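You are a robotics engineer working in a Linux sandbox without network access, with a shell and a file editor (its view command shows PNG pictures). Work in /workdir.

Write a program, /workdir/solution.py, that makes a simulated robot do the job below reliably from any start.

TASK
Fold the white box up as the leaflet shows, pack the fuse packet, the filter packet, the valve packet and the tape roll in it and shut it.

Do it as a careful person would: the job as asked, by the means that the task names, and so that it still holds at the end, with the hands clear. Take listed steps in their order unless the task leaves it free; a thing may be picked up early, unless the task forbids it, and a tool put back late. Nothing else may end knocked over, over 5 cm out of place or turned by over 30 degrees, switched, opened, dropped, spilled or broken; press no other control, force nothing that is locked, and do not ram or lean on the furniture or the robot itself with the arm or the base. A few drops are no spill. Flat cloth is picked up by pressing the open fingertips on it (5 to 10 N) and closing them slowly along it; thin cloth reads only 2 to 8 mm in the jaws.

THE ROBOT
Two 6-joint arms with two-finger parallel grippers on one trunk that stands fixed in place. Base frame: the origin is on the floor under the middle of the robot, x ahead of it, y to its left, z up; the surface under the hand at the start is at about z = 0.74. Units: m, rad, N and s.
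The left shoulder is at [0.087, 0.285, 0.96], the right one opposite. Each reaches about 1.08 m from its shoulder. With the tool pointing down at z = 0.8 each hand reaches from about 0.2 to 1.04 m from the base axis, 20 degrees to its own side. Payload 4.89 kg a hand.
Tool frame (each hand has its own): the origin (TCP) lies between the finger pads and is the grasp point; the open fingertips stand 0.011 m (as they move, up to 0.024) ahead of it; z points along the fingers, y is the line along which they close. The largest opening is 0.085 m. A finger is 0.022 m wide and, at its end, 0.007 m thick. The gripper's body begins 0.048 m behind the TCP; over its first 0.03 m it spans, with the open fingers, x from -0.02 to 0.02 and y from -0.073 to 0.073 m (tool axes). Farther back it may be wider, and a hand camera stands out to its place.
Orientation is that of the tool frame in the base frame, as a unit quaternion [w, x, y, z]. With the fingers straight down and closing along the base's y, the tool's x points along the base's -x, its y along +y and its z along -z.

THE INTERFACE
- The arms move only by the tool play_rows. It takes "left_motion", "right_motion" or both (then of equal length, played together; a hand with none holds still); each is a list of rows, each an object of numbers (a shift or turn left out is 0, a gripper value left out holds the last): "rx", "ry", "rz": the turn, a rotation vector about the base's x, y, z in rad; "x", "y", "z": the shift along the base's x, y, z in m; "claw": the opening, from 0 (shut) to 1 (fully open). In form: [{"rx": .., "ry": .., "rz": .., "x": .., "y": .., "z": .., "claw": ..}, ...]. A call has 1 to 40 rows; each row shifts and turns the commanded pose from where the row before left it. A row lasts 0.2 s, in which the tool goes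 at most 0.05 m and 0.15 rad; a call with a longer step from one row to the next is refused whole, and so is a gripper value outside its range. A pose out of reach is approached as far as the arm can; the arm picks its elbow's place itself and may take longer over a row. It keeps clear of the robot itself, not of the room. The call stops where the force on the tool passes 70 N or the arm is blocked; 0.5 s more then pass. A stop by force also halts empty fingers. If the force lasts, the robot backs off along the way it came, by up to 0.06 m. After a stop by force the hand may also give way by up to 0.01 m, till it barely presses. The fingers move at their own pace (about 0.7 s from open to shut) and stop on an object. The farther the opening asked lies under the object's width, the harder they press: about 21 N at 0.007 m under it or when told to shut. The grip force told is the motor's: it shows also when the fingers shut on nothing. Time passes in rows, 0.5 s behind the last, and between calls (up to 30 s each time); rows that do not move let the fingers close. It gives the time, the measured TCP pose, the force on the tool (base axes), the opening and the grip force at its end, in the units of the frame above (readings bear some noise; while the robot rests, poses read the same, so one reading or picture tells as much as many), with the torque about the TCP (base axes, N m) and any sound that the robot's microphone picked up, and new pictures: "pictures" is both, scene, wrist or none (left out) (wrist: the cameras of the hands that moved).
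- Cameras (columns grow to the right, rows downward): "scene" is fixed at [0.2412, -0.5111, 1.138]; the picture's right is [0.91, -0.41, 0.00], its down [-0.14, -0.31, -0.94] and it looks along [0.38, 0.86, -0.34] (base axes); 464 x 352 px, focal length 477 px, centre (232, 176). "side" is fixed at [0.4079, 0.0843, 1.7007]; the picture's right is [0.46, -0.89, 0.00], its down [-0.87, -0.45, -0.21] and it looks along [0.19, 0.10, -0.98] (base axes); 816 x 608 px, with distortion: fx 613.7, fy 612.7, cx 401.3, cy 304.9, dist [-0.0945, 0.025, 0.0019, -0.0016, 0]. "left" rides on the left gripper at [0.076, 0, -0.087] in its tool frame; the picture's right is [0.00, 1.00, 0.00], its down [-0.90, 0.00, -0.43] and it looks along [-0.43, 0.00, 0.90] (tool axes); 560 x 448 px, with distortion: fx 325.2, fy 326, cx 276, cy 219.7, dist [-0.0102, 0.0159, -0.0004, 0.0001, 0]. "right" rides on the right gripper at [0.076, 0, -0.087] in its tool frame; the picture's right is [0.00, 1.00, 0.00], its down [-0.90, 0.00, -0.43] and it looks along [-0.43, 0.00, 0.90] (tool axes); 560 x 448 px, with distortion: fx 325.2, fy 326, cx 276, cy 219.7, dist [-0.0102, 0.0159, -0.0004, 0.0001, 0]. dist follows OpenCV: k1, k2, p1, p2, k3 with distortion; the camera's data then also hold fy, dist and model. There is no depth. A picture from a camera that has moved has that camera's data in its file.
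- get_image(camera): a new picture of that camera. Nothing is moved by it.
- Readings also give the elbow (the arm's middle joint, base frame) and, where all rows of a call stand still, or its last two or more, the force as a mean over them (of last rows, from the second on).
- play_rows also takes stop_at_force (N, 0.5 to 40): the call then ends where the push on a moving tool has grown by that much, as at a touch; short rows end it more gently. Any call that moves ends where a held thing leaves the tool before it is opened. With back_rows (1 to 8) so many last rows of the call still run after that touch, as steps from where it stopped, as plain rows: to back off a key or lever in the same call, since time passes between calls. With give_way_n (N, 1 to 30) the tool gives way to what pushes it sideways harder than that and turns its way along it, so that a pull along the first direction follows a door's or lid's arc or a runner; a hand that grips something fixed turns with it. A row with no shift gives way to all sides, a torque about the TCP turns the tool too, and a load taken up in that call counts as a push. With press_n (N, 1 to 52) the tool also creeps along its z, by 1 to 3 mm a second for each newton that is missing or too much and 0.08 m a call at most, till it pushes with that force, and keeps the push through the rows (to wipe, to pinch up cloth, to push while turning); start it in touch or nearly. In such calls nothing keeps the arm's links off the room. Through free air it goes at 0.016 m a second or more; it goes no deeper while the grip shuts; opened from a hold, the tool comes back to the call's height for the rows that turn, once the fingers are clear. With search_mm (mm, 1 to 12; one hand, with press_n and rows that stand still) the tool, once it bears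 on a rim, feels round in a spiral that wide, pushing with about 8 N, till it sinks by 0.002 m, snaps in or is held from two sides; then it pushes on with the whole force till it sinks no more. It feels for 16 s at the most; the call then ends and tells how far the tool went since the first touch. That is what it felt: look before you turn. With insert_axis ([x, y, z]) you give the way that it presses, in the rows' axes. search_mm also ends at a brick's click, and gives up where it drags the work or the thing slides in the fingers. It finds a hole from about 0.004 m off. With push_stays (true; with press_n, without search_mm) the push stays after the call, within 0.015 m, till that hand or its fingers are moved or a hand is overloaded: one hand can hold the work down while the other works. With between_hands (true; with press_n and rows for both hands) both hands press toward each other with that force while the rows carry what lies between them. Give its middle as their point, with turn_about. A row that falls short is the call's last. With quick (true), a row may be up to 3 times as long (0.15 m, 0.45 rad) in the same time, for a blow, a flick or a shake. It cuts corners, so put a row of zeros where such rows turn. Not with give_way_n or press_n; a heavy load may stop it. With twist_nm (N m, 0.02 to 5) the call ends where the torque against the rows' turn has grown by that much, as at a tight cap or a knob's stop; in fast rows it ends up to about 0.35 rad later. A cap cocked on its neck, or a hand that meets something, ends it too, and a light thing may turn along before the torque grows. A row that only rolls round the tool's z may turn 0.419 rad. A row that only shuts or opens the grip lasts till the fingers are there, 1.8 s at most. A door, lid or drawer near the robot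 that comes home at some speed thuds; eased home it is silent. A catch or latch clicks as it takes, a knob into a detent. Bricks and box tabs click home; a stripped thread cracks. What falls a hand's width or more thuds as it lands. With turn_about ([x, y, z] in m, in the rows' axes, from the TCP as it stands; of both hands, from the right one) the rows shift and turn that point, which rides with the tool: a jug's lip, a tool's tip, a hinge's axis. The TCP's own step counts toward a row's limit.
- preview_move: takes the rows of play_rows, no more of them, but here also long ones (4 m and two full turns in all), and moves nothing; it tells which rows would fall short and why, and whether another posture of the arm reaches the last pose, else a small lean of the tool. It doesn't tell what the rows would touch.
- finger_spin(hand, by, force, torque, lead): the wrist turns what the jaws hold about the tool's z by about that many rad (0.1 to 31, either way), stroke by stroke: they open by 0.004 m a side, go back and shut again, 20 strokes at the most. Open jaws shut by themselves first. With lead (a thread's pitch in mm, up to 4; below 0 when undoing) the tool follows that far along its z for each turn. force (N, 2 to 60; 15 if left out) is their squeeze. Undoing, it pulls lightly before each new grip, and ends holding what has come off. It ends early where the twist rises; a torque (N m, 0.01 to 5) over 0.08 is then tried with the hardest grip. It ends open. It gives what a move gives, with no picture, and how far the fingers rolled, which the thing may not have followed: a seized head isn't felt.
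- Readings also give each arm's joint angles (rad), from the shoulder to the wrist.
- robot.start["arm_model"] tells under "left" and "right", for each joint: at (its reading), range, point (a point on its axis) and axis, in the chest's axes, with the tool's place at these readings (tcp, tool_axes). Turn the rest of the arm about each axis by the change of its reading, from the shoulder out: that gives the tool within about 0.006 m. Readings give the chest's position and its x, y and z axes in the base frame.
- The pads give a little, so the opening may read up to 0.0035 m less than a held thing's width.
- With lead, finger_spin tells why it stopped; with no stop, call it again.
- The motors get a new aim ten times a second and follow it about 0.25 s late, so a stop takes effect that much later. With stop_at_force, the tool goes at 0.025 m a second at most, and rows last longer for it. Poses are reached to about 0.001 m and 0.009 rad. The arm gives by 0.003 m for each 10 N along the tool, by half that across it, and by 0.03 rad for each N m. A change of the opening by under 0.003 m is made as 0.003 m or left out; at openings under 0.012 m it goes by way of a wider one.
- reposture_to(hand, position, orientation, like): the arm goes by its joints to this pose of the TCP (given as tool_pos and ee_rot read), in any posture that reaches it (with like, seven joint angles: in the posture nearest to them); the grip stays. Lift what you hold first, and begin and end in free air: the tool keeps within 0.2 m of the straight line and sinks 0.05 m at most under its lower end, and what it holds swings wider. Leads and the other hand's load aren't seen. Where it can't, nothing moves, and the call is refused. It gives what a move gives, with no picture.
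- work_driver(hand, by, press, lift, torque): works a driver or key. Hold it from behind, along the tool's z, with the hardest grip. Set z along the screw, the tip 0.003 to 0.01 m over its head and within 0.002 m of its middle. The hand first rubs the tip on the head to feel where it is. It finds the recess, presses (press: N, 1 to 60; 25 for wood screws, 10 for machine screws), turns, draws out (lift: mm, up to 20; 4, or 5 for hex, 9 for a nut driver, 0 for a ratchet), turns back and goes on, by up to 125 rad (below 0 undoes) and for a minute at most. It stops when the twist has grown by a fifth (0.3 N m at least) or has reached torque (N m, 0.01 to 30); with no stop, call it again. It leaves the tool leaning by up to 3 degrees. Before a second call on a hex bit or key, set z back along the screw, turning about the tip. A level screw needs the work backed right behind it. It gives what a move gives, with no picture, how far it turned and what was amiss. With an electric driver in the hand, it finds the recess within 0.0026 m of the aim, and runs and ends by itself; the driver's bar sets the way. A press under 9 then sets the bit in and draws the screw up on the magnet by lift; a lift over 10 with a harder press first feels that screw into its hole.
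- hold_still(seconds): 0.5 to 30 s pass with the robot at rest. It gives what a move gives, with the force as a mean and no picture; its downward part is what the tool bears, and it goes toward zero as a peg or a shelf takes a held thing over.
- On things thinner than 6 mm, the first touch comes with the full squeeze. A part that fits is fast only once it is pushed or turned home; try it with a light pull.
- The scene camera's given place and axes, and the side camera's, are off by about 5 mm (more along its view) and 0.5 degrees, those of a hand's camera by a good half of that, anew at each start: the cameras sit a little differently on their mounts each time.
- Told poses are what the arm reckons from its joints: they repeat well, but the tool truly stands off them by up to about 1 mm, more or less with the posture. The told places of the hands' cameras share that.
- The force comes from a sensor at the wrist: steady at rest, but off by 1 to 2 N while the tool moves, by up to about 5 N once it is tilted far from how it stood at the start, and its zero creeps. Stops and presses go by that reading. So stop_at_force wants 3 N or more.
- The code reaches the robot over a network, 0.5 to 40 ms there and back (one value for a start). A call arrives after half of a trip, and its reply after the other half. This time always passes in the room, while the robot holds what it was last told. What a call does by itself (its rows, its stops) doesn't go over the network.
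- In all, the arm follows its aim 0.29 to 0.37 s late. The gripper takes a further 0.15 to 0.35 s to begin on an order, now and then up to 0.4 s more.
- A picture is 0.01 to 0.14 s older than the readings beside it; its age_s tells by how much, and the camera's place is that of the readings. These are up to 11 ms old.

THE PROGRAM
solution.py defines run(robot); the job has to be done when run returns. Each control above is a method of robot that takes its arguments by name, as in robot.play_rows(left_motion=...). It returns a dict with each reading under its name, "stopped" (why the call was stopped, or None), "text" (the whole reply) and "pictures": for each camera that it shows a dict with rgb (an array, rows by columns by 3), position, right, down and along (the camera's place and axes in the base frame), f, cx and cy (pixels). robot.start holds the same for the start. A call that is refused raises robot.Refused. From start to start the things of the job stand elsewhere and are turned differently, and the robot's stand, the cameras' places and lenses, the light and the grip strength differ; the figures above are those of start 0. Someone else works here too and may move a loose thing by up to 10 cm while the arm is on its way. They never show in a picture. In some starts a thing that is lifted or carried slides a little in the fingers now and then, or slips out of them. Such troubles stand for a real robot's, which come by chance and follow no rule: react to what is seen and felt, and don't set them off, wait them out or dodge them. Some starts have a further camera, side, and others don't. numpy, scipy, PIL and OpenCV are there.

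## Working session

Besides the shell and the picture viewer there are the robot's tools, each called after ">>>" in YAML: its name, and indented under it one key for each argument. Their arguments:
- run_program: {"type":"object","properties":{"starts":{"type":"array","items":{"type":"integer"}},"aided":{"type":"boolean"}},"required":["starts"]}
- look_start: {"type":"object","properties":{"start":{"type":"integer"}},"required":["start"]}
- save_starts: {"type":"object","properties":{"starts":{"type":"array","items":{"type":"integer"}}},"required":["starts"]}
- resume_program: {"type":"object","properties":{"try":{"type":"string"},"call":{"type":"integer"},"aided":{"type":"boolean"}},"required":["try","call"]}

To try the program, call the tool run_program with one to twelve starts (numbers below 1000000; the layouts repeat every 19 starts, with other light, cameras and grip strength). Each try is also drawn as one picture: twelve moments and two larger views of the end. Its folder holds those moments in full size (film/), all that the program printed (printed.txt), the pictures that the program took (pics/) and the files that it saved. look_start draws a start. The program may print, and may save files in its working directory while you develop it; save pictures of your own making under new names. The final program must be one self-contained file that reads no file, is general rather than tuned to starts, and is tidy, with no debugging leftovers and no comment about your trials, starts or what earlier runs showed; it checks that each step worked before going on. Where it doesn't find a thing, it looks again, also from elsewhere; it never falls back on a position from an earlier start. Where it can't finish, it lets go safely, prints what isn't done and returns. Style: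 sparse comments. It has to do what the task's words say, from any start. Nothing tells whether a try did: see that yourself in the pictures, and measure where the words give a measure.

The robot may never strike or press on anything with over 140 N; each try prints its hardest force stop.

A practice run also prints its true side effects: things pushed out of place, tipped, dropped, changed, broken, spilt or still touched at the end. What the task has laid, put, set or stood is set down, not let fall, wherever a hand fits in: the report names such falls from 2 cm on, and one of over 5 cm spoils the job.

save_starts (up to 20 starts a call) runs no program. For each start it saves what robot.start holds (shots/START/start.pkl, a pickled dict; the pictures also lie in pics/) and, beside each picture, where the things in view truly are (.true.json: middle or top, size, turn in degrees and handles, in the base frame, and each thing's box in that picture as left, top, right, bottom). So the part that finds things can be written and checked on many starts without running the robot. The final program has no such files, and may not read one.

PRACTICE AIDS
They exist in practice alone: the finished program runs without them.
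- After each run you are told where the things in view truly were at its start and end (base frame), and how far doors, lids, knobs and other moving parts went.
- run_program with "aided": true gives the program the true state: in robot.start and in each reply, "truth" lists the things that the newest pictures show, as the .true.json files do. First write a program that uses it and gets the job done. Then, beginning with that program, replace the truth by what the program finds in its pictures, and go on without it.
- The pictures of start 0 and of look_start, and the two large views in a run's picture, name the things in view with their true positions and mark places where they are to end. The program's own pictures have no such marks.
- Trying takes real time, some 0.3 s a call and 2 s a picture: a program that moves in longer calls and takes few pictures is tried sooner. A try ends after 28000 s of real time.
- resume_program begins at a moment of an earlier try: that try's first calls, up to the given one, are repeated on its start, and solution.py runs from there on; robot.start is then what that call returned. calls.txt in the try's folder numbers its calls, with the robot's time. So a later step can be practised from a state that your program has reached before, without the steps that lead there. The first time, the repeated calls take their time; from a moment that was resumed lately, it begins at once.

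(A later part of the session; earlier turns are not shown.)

```bash
cd /workdir && cat xlib.py && cat e14.py
```

```text
import numpy as np, cv2, json, time
from scipy.spatial.transform import Rotation as Rot
np.set_printoptions(precision=1,suppress=True,linewidth=200)
H=('left','right')
def qR(q): return Rot.from_quat([q[1],q[2],q[3],q[0]])
DOWN=Rot.from_matrix(np.diag([-1.,1,-1]))
def rx(a): return Rot.from_euler('x',a,degrees=True)
def ry(a): return Rot.from_euler('y',a,degrees=True)
def rz(a): return Rot.from_euler('z',a,degrees=True)
TIP=0.024
class Bot:
    def __init__(s,robot):
        s.r=robot; s.last=robot.start
        if 'left_tool_pos' not in s.last: s.last=robot.hold_still(seconds=0.5)
        s.p={};s.R={}
        for h in H: s.sync(h)
        s.c=np.array([0,0,0.74]); s.B=rz(0)
    def sync(s,h):
        s.p[h]=np.array(s.last[h+'_tool_pos']); s.R[h]=qR(s.last[h+'_ee_rot'])
    def W(s,q): return s.c+s.B.apply(np.array(q,float)/1000)
    def L(s,p): return s.B.inv().apply(np.array(p)-s.c)*1000
    def pose(s,q,R,off=(0,0,TIP)):
        Rw=s.B*R*DOWN
        return s.W(q)-Rw.apply(off),Rw
    def play(s,paths,claw={},step=0.04,rot=0.14,**kw):
        n=max(len(v) for v in paths.values())
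        rows={h:[] for h in paths}
        for i in range(n):
            seg={}
            for h,v in paths.items():
                p,R=v[min(i,len(v)-1)]
                seg[h]=(p-s.p[h],(R*s.R[h].inv()).as_rotvec()); s.p[h]=np.array(p); s.R[h]=R
            k=int(max(max(1,np.ceil(np.linalg.norm(d)/step),np.ceil(np.linalg.norm(r)/rot)) for d,r in seg.values()))
            for h,(d,r) in seg.items():
                row=dict(zip(['x','y','z','rx','ry','rz'],[float(v) for v in list(d/k)+list(r/k)]))
                if h in claw: row['claw']=claw[h]
                rows[h]+=[row]*k
        n=len(next(iter(rows.values())))
        for i in range(0,n,40):
            s.last=s.r.play_rows(**{h+'_motion':v[i:i+40] for h,v in rows.items()},**kw)
            extra=[l for l in s.last['text'].split('\n') if not l.startswith(('left_','right_','clock','chest','left joints','right joints','stops so far'))]
            if extra: print('   >>',' | '.join(extra)[:400])
            if s.last['stopped'] or 'out of reach' in s.last['text']:
                for h in paths: s.sync(h)
                break
        return s.last
    def go(s,h,q,R,claw=None,off=(0,0,TIP),**kw):
        return s.play({h:[s.pose(q,R,off)]},{} if claw is None else {h:claw},**kw)
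    def tip(s,h,off=(0,0,TIP)):
        return s.L(np.array(s.last[h+'_tool_pos'])+qR(s.last[h+'_ee_rot']).apply(off))
    def F(s,h): return s.B.inv().apply(s.last[h+'_contact_force'])
    def say(s,t=''):
        print(f"{t:10s} t={s.last['clock']}",*[f"{h[0].upper()} tip{s.tip(h)} F{s.F(h)} o{s.last[h+'_opening']*1000:.1f}" for h in H])
    def truth(s,cams=('side',),show=True):
        th={}
        for c in cams:
            for t in s.r.get_image(camera=c)['truth']: th[t['name']]=t
        s.th=th
        if show:
            b=th.get('white box')
            print('   box',b and (s.L(b['centre']),b['yaw'],b['tilt']),{k.replace('white box ',''):t['now'] for k,t in th.items() if 'now' in t and abs(t['now'])>0.4})
        return th
    def setbox(s,th=None):
        th=th or {t['name']:t for t in s.r.start['truth']}
        b=th['white box']; s.c=np.array([b['centre'][0],b['centre'][1],0.74]); a=b['yaw']
        s.B=rz(a)
def cs(a): return np.cos(np.radians(a)),np.sin(np.radians(a))
Z=np.array([0,0,1.])
class Fold:
    """hinge point h, outward direction d (flat), length L; finger side face pushes"""
    def __init__(s,h,d,L,yaw):
        s.h=np.array([h[0],h[1],1.5]); s.d=np.array([d[0],d[1],0.]); s.L=L; s.R0=rz(yaw)
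    def pt(s,th,r,t=-1.5):
        c,n=cs(th); return s.h+s.d*(r*c-t*n)+Z*(r*n+t*c)
    def R(s,tilt): return Rot.from_rotvec(np.cross(Z,s.d)*np.radians(tilt))*s.R0
    def tipfrom(s,corner,tilt,w=11):
        c,n=cs(tilt); return corner+w*(s.d*c-Z*n)
    def edge(s,th,push,dz=0):
        return s.tipfrom(s.pt(th,s.L)-s.d*push+Z*dz,0),s.R(0)
    def face(s,th,r,tilt,w=11):
        c,n=cs(tilt)
        if th<90-tilt: corner=s.pt(th,s.L)-(s.L-r)*(s.d*n+Z*c)
        else: corner=s.pt(th,r,-1.5-max(0,2*w*cs(th-(180-tilt))[1]))
        return s.tipfrom(corner,tilt,w),s.R(tilt)
def both(b,folds,f,args,**kw):
    return b.play({h:[b.pose(*getattr(F,f)(*a)) for a in args] for h,F in folds.items()},**kw)
def lean(d,a): return Rot.from_rotvec(np.cross(Z,np.array([d[0],d[1],0.]))*np.radians(a))
def clear(b,hs=H,z=130):
    b.play({h:[(b.p[h]+[0,0,max(0,0.74+z/1000+TIP-b.p[h][2])],b.R[h])] for h in hs})
def hold_pose(q,d,tilt,yaw,z):
    R=lean(d,tilt)*rz(yaw)
    low=min((R*DOWN).apply([[x,y,0] for x in(-11,11) for y in(-7.5,7.5)])[:,2])
    return np.array([q[0],q[1],z-low]),R

def give(R,F):
    z=(R*DOWN).apply(Z); F=np.array(F,float); a=z*(z@F); return 0.3*a+0.55*(F-a)
def hold(b,h,q,d,tilt,yaw,F=(0,0,30)):
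    b.go(h,*hold_pose(q,d,tilt,yaw,7)); f0=b.F(h)
    p,R=hold_pose(q,d,tilt,yaw,3)
    b.go(h,p-[0,0,2],R,step=0.004)
    p=p-give(R,F); b.go(h,p,R,step=0.004)
    p=p-give(R,F-(b.F(h)-f0)); b.go(h,p,R,step=0.004); b.say('hold')
def arc(F,th,N,c):
    # N: radial force wanted, c: mm per N sideways
    co,si=cs(th)
    return F.tipfrom(F.pt(th,F.L)-F.d*N*co*c-Z*N*si*0.3,0),F.R(0)
def lift(b,fs,N=28,top=65,c=0.5):
    def mv(f,args,**kw): b.play({h:[b.pose(*f(F,*a)) for a in args] for h,F in fs.items()},**kw)
    mv(Fold.edge,[(0,-8,8)]); mv(Fold.edge,[(0,-8,-0.7)],step=0.003)
    mv(Fold.edge,[(0,N*c,-0.7)],step=0.004); b.say('in')
    mv(arc,[(t,N*k,c) for t,k in [(6,1),(12,1),(20,1),(30,.9),(40,.8),(50,.7),(top,.6)]],step=0.004); b.say('top'); b.truth()
    mv(arc,[(t,N*k,c) for t,k in [(50,.5),(35,.4),(24,.3)]],step=0.006); mv(Fold.edge,[(24,-10)]); b.truth()
def over(b,h,F,top,tilt=25,r=35,th0=24,back=55):
    b.play({h:[b.pose(F.face(th0,r,tilt)[0]+F.d*10,F.R(tilt))]})
    b.play({h:[b.pose(*F.face(t,r+max(0,t-125)*.3,tilt)) for t in np.linspace(th0,top,10)]},step=0.006); b.say('over'); b.truth()
    b.play({h:[b.pose(*F.face(t,r+max(0,t-125)*.3,tilt)) for t in np.linspace(top,back,5)]},step=0.012); b.truth()
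SEC=np.array([[x,y,0] for x in(-11,11) for y in(-7.5,7.5)]+[[x,y,0] for x in(-8,8) for y in(-12.5,12.5)])
def earpose(su,sv,side,phi,r=36,s=20,up=0):
    c,n=cs(side); a=np.array([su*c,0,n]); ns=np.array([-su*n,0,c]); e=np.array([0,sv,0.])
    c,n=cs(phi); d=c*e+n*ns; out=n*e-c*ns
    R=lean((su,0),90-side)
    sup=max((R*DOWN).apply(SEC)@-out)
    return np.array([su*91.5,sv*78.3,1.5])+a*(s+up)+d*r+out*(1.5+sup),R
def ear(b,h,su,sv,side,top=172):
    b.go(h,*earpose(su,sv,side,-20,up=55))
    b.go(h,*earpose(su,sv,side,-20))
    b.play({h:[b.pose(*earpose(su,sv,side,p)) for p in np.linspace(-10,top,14)]},step=0.012); b.say('ear'); b.truth()
    b.play({h:[b.pose(*earpose(su,sv,side,p)) for p in np.linspace(top,60,6)]+[b.pose(*earpose(su,sv,side,60,up=55))]},step=0.02); b.truth()
def rehold(b,h,dz=0):
    pass
def show(b,*names):
    th=b.truth(show=False); bx=th.get('white box')
    print('   box',bx and (b.L(bx['centre']),bx['yaw'],bx['tilt']),{k.replace('white box ',''):t['now'] for k,t in th.items() if 'now' in t and any(n in k for n in names)})
def resync(b,hs,dz=30):
    b.play({h:[(b.p[h]+[0,0,dz/1000],b.R[h])] for h in hs}); b.last=b.r.hold_still(seconds=0.5)
    for h in hs: b.sync(h)
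def tipz(w): return (24-(57-np.sqrt(57**2-(w/2-5)**2))*0.93)/1000
def jaw(b,v,z,al,w,u=0):
    # pose with the outer (-v) finger's inner tip edge at (v,z), tool leaning out by al
    return b.pose((u,v,z),lean((0,-1),al),off=(0,-w/2000,tipz(w)))
def jawpath(b,h,pts,**kw):
    rows=[]
    for v,z,al,w,n in pts:
        p,R=jaw(b,v,z,al,w); d=(p-b.p[h])/n; r=(R*b.R[h].inv()).as_rotvec()/n
        w0=getattr(b,'w',w)
        for i in range(n): rows.append(dict(zip(['x','y','z','rx','ry','rz','claw'],[float(x) for x in [*d,*r,(w0+(w-w0)*(i+1)/n)/85]])))
        b.p[h]=p;b.R[h]=R;b.w=w
    b.last=b.r.play_rows(**{h+'_motion':rows},**kw)
    extra=[l for l in b.last['text'].split('\n') if not l.startswith(('left_','right_','clock','chest','left joints','right joints','stops so far'))]
    if extra: print('   >>',' | '.join(extra)[:400])
def jawpath(b,h,pts,**kw):
    for v,z,al,w,n in pts:
        for k in range(3):
            p,R=jaw(b,v,z,al,w); d=(p-b.p[h])/n; r=(R*b.R[h].inv()).as_rotvec()/n
            w0=b.w; rows=[]
            for i in range(n): rows.append(dict(zip(['x','y','z','rx','ry','rz','claw'],[float(x) for x in [*d,*r,(w0+(w-w0)*(i+1)/n)/85]])))
            b.p[h]=p;b.R[h]=R;b.w=w
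            b.last=b.r.play_rows(**{h+'_motion':rows},**kw)
            if not b.last['stopped']: break
            print('   >>',b.last['stopped']); b.sync(h); b.w=b.last[h+'_opening']*1000
def onwall(th,r=34):
    c,n=cs(th); return -81.5-r*c-1.5*n,1.5+r*n-1.5*c
def wrap(t0,t2,ra,rb=35):
    A=np.array(onwall(t0,ra)); c,n=cs(t0); h2=np.array([-81.5-55*c,1.5+55*n]); c,n=cs(180-t0-t2)
    B=h2+rb*np.array([c,n])+1.5*np.array([-n,c]); d=B-A
    return A[0],A[1],np.degrees(np.arctan2(d[1],d[0])),np.hypot(*d)
def over2(b,h,F,top,tilt=25,r=35,th0=24,back=70,names=(),dwell=0):
    rr=lambda t:r+np.clip(t-125,0,25)*.25
    b.play({h:[b.pose(F.face(th0,r,tilt)[0]+F.d*10,F.R(tilt))]})
    b.play({h:[b.pose(*F.face(t,rr(t),tilt)) for t in np.linspace(th0,top,12)]},step=0.006)
    if dwell: b.last=b.r.hold_still(seconds=dwell)
    b.say('over'); show(b,*names)
    b.play({h:[b.pose(*F.face(t,rr(t),tilt)) for t in np.linspace(top,back,5)]},step=0.012); show(b,*names)
def ear2(b,h,su,sv,side,top=172,s=20,start=-35,dwell=0,names=('side','ear')):
    b.go(h,*earpose(su,sv,side,start,s=s,up=55))
    b.go(h,*earpose(su,sv,side,start,s=s))
    b.play({h:[b.pose(*earpose(su,sv,side,p,s=s)) for p in np.linspace(start+10,top,14)]},step=0.012)
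    if dwell: b.last=b.r.hold_still(seconds=dwell)
    b.say('ear'); show(b,*names)
    b.play({h:[b.pose(*earpose(su,sv,side,p,s=s)) for p in np.linspace(top,50,6)]+[b.pose(*earpose(su,sv,side,50,s=s,up=55))]},step=0.02); show(b,*names)
def pin(th,al,g=14):
    c,n=cs(th); h2=np.array([0,-81.5-55*c,1.5+55*n]); c,n=cs(al)
    return h2+g*np.array([0,-n,c]),lean((0,-1),al)

def symfold(b,fs,top,dwell=6,names=(),N=28,c=0.5):
    def mv(f,args,**kw): b.play({h:[b.pose(*f(F,*a)) for a in args] for h,F in fs.items()},**kw)
    mv(Fold.edge,[(0,-8,8)]); mv(Fold.edge,[(0,-8,-0.7)],step=0.003)
    mv(Fold.edge,[(0,N*c,-0.7)],step=0.004); b.say('in')
    mv(arc,[(t,N*k,c) for t,k in [(6,1),(12,1),(20,1),(30,.9),(40,.8),(50,.7),(60,.6)]],step=0.004); b.say('60'); show(b,*names)
    mv(Fold.edge,[(70,3,-7),(80,2.5,-10),(90,2.5,-13)],step=0.004); b.say('90'); show(b,*names)
    L=next(iter(fs.values())).L
    def pz(t): return (t,L-13+np.clip(t-120,0,30)*.1,np.clip((t-90)/3,0,20))
    mv(Fold.face,[pz(t) for t in np.linspace(100,top,10)],step=0.003); b.say('top'); show(b,*names)
    b.last=b.r.hold_still(seconds=dwell); b.say('dwell'); show(b,*names)
    mv(Fold.face,[pz(t) for t in np.linspace(top,90,5)],step=0.01)
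    mv(Fold.edge,[(90,-12,-10),(45,-12,-5)]); show(b,*names)
def lidpose(b0,b1,r,tilt=25):
    c,n=cs(b0); F=Fold((0,81.5+48.1*c),(0,1),153,-90); F.h[2]=1.5+48.1*n
    return F.face(b0+b1,r,tilt)
def flappin(th,al,z=12):
    c,n=cs(th); return np.array([0,81.5+201.1*c-z*n,1.5+201.1*n+z*c]),lean((0,-1),al)
def wingpose(su,b0,b1,w,r=112,rw=22,tilt=12,push=0):
    c,n=cs(b0); hg=np.array([0,81.5+48.1*c,1.5+48.1*n]); c,n=cs(b0+b1); a=np.array([0,c,n]); d=np.array([0,-n,c]); e=np.array([su,0,0.])
    c,n=cs(w); P=hg+a*r+e*(87+rw*c+1.5*n-push)+d*(rw*n-1.5*c)
    R=lean((su,0),tilt)*rz(-179 if su>0 else 0)
    return P-(lean((su,0),tilt)).apply([-11*su,-7.5,0]),R
def vpose(b0,b1,r,tilt,w=75):
    c,n=cs(b0); F=Fold((0,81.5+48.1*c),(0,1),153,0); F.h[2]=1.5+48.1*n
    th=b0+b1; c,n=cs(tilt); y=np.array([0,c,-n])
    if th<90-tilt: P=F.pt(th,153)-(153-r)*np.array([0,n,c])
    else: P=F.pt(th,r,-1.5-max(0,7.5*cs(th-(180-tilt))[1]))
    return P+y*(7.5+w/2),lean((0,1),tilt)
def stamp(b1,rc,N=0,fa=0):
    c,n=cs(90+b1); P=np.array([0,81.5,49.6])+rc*np.array([0,c,n])+1.5*np.array([0,n,-c]); R=lean((0,1),90-b1)*rz(-90)
    c,n=cs(fa); return P-give(R,(0,N*n,N*c)),R
def run(robot):
    b=Bot(robot); b.c=np.array([0.468,-0.085,0.74]); b.B=rz(0); h='left'
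    N=('back wall','lid flap','lid')
    def sh(): 
        th=b.truth(cams=('side',),show=False); bx=th.get('white box')
        print('   box',bx and (b.L(bx['centre']),bx['yaw'],bx['tilt']),{k[10:]:t['now'] for k,t in th.items() if k[10:] in N})
    p,R=hold_pose((0,-79+11*.74),(0,-1),42,90,51)
    b.go('right',p+[0,0,20],R); b.go('right',p+[0,0,4],R); b.go('right',p-[0,0,10],R,step=0.003); b.say('hold')
    b.play({h:[b.pose(*lidpose(*x)) for x in [(42,7,130),(65,12,130),(85,18,115),(90,30,90),(90,45,70),(90,54,55,34)]]},step=0.015); b.say(); sh()
    for x in [(55,35,5,35),(55,18,8,25),(55,6,14,18),(55,6,38,14)]:
        b.go(h,*stamp(*x),step=0.005); b.say(str(x)); sh()
    b.go('right',p+[0,0,3],R,step=0.004); b.go('right',(0,-130,66),lean((0,-1),15)*rz(90)); sh()
    b.go(h,*stamp(67,6,38,8),step=0.005,rot=0.05); b.say('67'); sh()
    R=lean((0,-1),15)*rz(90)
    def fin(v): return b.pose((0,v-10.6,57.5),R)
    for v in [-90,-75,-65]:
        b.play({'right':[fin(v)]},step=0.005); b.say(str(v)); sh()
    for b1 in (74,80):
        b.go(h,*stamp(b1,6,38,6),step=0.005,rot=0.04); b.say(str(b1)); sh()
    b.play({'right':[fin(-110)]},step=0.008); sh()
    for b1 in (86,92):
        b.go(h,*stamp(b1,6,38,3),step=0.005,rot=0.04); b.say(str(b1)); sh()
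    b.last=robot.hold_still(seconds=3)
    b.go(h,*stamp(90,6,-20,0),step=0.004); sh()
    b.play({h:[b.pose((0,150,150),rz(-90))],'right':[b.pose((0,-200,150),rz(0))]}); sh()
    b.last=robot.hold_still(seconds=30); sh(); robot.get_image(camera='scene')
```

```bash
cd /workdir && cat e3.py e4.py e5.py e11.py e13.py && ls && cat mk.sh pr.sh mont.py
```

```text
def run(robot):
    b=Bot(robot); b.setbox(b.truth(show=False)); b.B=rz(5.4)
    resync(b,['left'],40); clear(b,z=90)
    b.play({'right':[b.pose(*hold_pose((0,-45),(0,-1),30,0,90))],'left':[b.pose(*earpose(1,1,85,-50,up=70))]})
    hold(b,'right',(0,-45),(0,-1),30,0,F=(0,0,20))
    ear2(b,'left',1,1,85,top=150,s=8,start=-50,names=('side','back ear'))
    clear(b,['left'],z=90)
    ear2(b,'left',-1,1,85,top=150,s=8,start=-50,names=('side','back ear'))
    clear(b,z=90)
    I=Fold((0,-133),(0,-1),48.5,90)
    b.play({'left':[b.pose(*hold_pose((0,-10),(0,1),25,0,90))],'right':[b.pose(*I.edge(0,-8,90))]})
    hold(b,'left',(0,-10),(0,1),25,0,F=(0,5,48))
    lift(b,{'right':I},N=20,top=70,c=0.6)
    clear(b,['left'],z=20)
    hold(b,'left',(0,25),(0,1),35,0,F=(0,0,30))
    I=Fold((0,-136.4),(0,-1),45,90); h='right'
    over2(b,h,I,165,r=33,back=55,names=('wall',))
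    clear(b,[h],z=80)
    p,R=pin(0,8,70); b.go(h,p,R,claw=0.45)
    b.go(h,*pin(0,8),step=0.02); b.go(h,*pin(0,8),claw=0); b.say('pinch')
    b.play({h:[b.pose(*pin(*x)) for x in [(10,2),(20,-3),(30,-8),(40,-12),(50,-16),(60,-20)]]},step=0.004); b.say(); show(b,'wall')
    b.play({h:[b.pose(*pin(*x)) for x in [(45,-17),(25,-12)]]},step=0.006); b.go(h,*pin(25,-12),claw=1); b.say(); show(b,'wall')
    b.go(h,*pin(25,-12,40))
    b.play({h:[jaw(b,-150,40,20,85),jaw(b,-135,20,45,85),jaw(b,-122,8,45,85)]},step=0.02)
    b.play({h:[jaw(b,*x,55,85) for x in [(-115,10),(-111,17),onwall(45,36),onwall(66,36),onwall(82,36)]]},step=0.004); b.say(); show(b,'wall','front ear','side')
    b.w=85
    for pt in [(*onwall(82,36),55,48,8),(*wrap(82,85,35,31),5),(*wrap(82,105,34,31),6),(*wrap(82,130,32,31),6),(*wrap(85,150,28,31),6),(-84,24,0,14,5),(-82.5,20,0,0,5)]:
        print(np.array(pt)); jawpath(b,h,[pt]); b.say(); show(b,'wall','front ear','side')
        if b.F(h)[2]>45: break
    robot.get_image(camera='right')
def run(robot):
    b=Bot(robot); h='right'
    b.c=np.array([0.520,0.153,0.74]); b.B=rz(5.4); b.p[h],b.R[h]=b.pose((0,-78,4),rz(0))
    b.go(h,(0,-78,12),rz(0),step=0.004)
    R=lean((1,0),40)
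    b.go('left',(60,-77,75),R); b.say()
    for z in (58,55,52,49,46,42):
        r=b.go('left',(60,-77,z),R,step=0.002); b.say(z and str(z)); show(b,'wall')
        if b.F('left')[2]>45: break
    b.go('left',(60,-77,90),R); show(b,'wall')
    b.go(h,(0,-77.7,14),rz(0),claw=40/85); show(b,'wall'); b.go('left',(60,50,120),R)
    robot.get_image(camera='right')
def run(robot):
    b=Bot(robot); b.setbox(b.truth(show=False)); b.B=rz(5.3)
    b.go('left',(60,200,200),rz(0))
    b.go('right',(0,-78,14),rz(0),claw=0); b.say()
    b.c=np.array([0.47,-0.08,0.74]); b.B=rz(0)
    b.go('right',(0,-78,14),rz(0),step=0.015); b.go('right',(0,-78,14),rz(0),claw=0.4); b.truth()
    b.go('right',(0,-77.7,90),rz(0)); b.go('right',(0,-77.7,90),rz(0),claw=0)
    b.setbox(b.truth(show=False))
    b.play({'right':[b.pose(*hold_pose((0,-20),(0,-1),25,0,90))],'left':[b.pose(*earpose(1,1,90,45,up=70))]})
    hold(b,'right',(0,-20),(0,-1),25,0,F=(0,0,15))
    ear2(b,'left',1,1,90,top=160,s=12,start=45,dwell=5,names=('back ear',))
    clear(b,['left'],z=90)
    ear2(b,'left',-1,1,90,top=160,s=12,start=45,dwell=5,names=('back ear',))
    clear(b,z=110)
    S={'left':Fold((87,217),(1,0),40,0),'right':Fold((-87,217),(-1,0),40,0)}
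    b.play({h:[b.pose(*F.edge(0,-8,110))] for h,F in S.items()})
    symfold(b,S,178,names=('wing',))
    clear(b,z=90)
    I=Fold((0,282.6),(0,1),39.4,-90)
    b.play({'right':[b.pose(*hold_pose((0,175),(0,-1),25,0,90))],'left':[b.pose(*I.edge(0,-8,90))]})
    hold(b,'right',(0,175),(0,-1),25,0,F=(0,-5,48))
    lift(b,{'left':I},N=20,top=70,c=0.6)
    over2(b,'left',I,178,r=26,names=('flap','lid'),dwell=5)
    clear(b,z=90); b.truth(); robot.get_image(camera='left')
def run(robot):
    b=Bot(robot); b.c=np.array([0.468,-0.082,0.74]); b.B=rz(0); h='left'
    N=('back wall','lid','back ear')
    b.go(h,(0,330,140),rz(-45),claw=0)
    p,R=lidpose(7,-1,145); b.go(h,p+[0,15,60],R); b.go(h,p+[0,8,0],R)
    b.play({h:[b.pose(*lidpose(*x)) for x in [(8,0,145),(15,8,140),(22,14,135),(35,20,130),(52,24,125),(66,24,90),(80,22,45),(90,18,20),(93,16,18)]]},step=0.015); b.say(); show(b,*N)
    b.last=robot.hold_still(seconds=4)
    b.play({h:[b.pose(*lidpose(*x)) for x in [(75,16,40),(60,14,80),(40,6,120)]]},step=0.015)
    p,R=lidpose(40,6,120); b.go(h,p+[0,30,0],R); show(b,*N)
    resync(b,['right'],30); b.go('right',(0,-60,130),lean((0,-1),10)*rz(45)); b.go('right',(0,-260,160),rz(0))
    b.go(h,(0,300,200),rz(0)); th=b.truth(show=False); th.update(b.truth(cams=('scene',),show=False))
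    pos={'fuse packet':(0.692,0.445,167,35),'filter packet':(0.735,0.221,-12,40),'valve packet':(0.734,0.082,-7,36),'tape roll':(0.668,-0.051,0,44)}
    slots={'fuse packet':(-33,36),'filter packet':(33,34),'valve packet':(-33,-24),'tape roll':(33,-26)}
    for n,(x,y,a,w) in pos.items():
        a=(a+90)%180-90; q=b.L((x,y,0.74))
        b.go(h,(q[0],q[1],120),rz(a),claw=(w+22)/85); b.go(h,(q[0],q[1],3),rz(a),step=0.025); f0=b.F(h)
        b.go(h,(q[0],q[1],3),rz(a),claw=0); b.say(n)
        b.go(h,(q[0],q[1],215),rz(a)); b.last=robot.hold_still(seconds=0.5); print('weight',(b.F(h)-f0)*10)
        s=slots[n]; b.go(h,(s[0],s[1]-10,215),rz(90)); b.go(h,(*s,40),rz(90)); b.go(h,(*s,6.5),rz(90),step=0.015); b.say()
        b.go(h,(*s,6.5),rz(90),claw=(w+8)/85); b.go(h,(s[0],s[1]-10,215),rz(90))
    show(b,*N); robot.get_image(camera='left')
def run(robot):
    b=Bot(robot); b.c=np.array([0.468,-0.082,0.74]); b.B=rz(0); h='left'
    clear(b,z=90)
    I=Fold((0,282.6),(0,1),39.4,-90)
    b.play({'right':[b.pose(*hold_pose((0,175),(0,-1),25,0,90))],'left':[b.pose(*I.edge(0,-8,90))]})
    hold(b,'right',(0,175),(0,-1),25,0,F=(0,-5,48))
    lift(b,{'left':I},N=20,top=70,c=0.6)
    b.play({h:[b.pose(I.face(24,28,25)[0]+I.d*10,I.R(25))]})
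    b.play({h:[b.pose(*I.face(t,r,k)) for t,r,k in [(24,28,25),(50,28,25),(70,28,25),(90,28,25),(108,28,25)]]},step=0.006)
    b.say('flap'); show(b,'flap')
    b.play({h:[b.pose(*I.face(t,r,k)) for t,r,k in [(80,28,25),(50,28,25),(20,28,25)]]},step=0.012); show(b,'flap')
    resync(b,['right'],20); clear(b,z=90)
    N=('back wall','lid')
    b.setbox(b.truth(show=False))
    def fp(th,f,z=12):
        c,n=cs(th); c2,n2=cs(th+f); return np.array([0,81.5+201.1*c+z*c2,1.5+201.1*n+z*n2]),lean((0,-1),th+f-90)
    b.play({'right':[b.pose(*hold_pose((0,15),(0,-1),20,90,100))],'left':[b.pose(*fp(0,62,70))]},claw={'left':0.4})
    hold(b,'right',(0,15),(0,-1),20,90,F=(0,0,20))
    b.go(h,*fp(0,62,20),step=0.02); b.go(h,*fp(0,62,20),claw=0); b.say('pinch'); show(b,*N)
    b.play({h:[b.pose(*fp(t,f,20)) for t,f in [(10,62),(20,62),(30,62),(45,62),(58,62)]]},step=0.012); show(b,*N)
    b.play({h:[b.pose(*fp(t,f,20)) for t,f in [(40,62),(22,62)]]},step=0.015)
    b.go(h,*fp(22,62,20),claw=0.5); b.go(h,*fp(22,62,70)); b.say('let'); show(b,*N)
    b.go(h,(0,330,150),rz(-45),claw=0)
    p,R=lidpose(11,5,140); b.go(h,p+[0,50,60],R); b.go(h,p+[0,45,0],R)
    b.play({h:[b.pose(*lidpose(*x)) for x in [(12,5,135),(22,14,135),(35,20,130),(52,24,125),(66,24,90),(80,22,45),(90,18,20),(93,16,18)]]},step=0.015); b.say(); show(b,*N)
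    b.last=robot.hold_still(seconds=4)
    b.play({h:[b.pose(*lidpose(*x)) for x in [(75,16,40),(60,14,80),(40,6,120)]]},step=0.015)
    p,R=lidpose(40,6,120); b.go(h,p+[0,60,0],R); show(b,*N)
    resync(b,['right'],30); b.go('right',(0,-30,80),lean((0,-1),25)*rz(90)); show(b,*N)
dev.py
e1.py
e10.py
e11.py
e12.py
e13.py
e14.py
e2.py
e3.py
e4.py
e5.py
e6.py
e7.py
e8.py
e9.py
mk.sh
mont.py
pics
pr.sh
runs
shots
solution.py
start0
top.py
v
xlib.py
#!/bin/bash
cat xlib.py "$@" > solution.py
#!/bin/bash
d=$(ls -d runs/* | tail -1); [ -n "$2" ] && d=$(ls -d runs/$2*)
sed "s/'left lid wing'/lw/;s/'right lid wing'/rw/;s/array//;s/  */ /g" $d/printed.txt | head -${1:-30}; tail -3 $d/calls.txt
import cv2,glob,sys,numpy as np
# mont.py rundir pattern cols scale [start end]
d,pat,cols,sc=sys.argv[1],sys.argv[2],int(sys.argv[3]),float(sys.argv[4])
d=glob.glob(f'runs/{int(d):03d}_*')[0]
f=sorted([x for x in glob.glob(d+'/pics/*.png') if any(p in x.split('/')[-1] for p in pat.split(',')) and '/000_' not in x],key=lambda x:int(x.split('/')[-1].split('_')[0]))
if len(sys.argv)>5: f=eval('f['+sys.argv[5]+']')
ims=[]
for x in f:
    im=cv2.imread(x); im=cv2.resize(im,(int(560*sc),int(448*sc)),interpolation=cv2.INTER_AREA if sc<1 else cv2.INTER_CUBIC)
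    im=(255*(im/255.)**0.7).astype(np.uint8)
    cv2.putText(im,x.split('/')[-1][:-4],(5,20),0,0.6,(0,255,255),2); ims.append(im)
while len(ims)%cols: ims.append(ims[0]*0)
cv2.imwrite('v/m.jpg',np.vstack([np.hstack(ims[i:i+cols]) for i in range(0,len(ims),cols)]),[1,90])
print(len(f))
```

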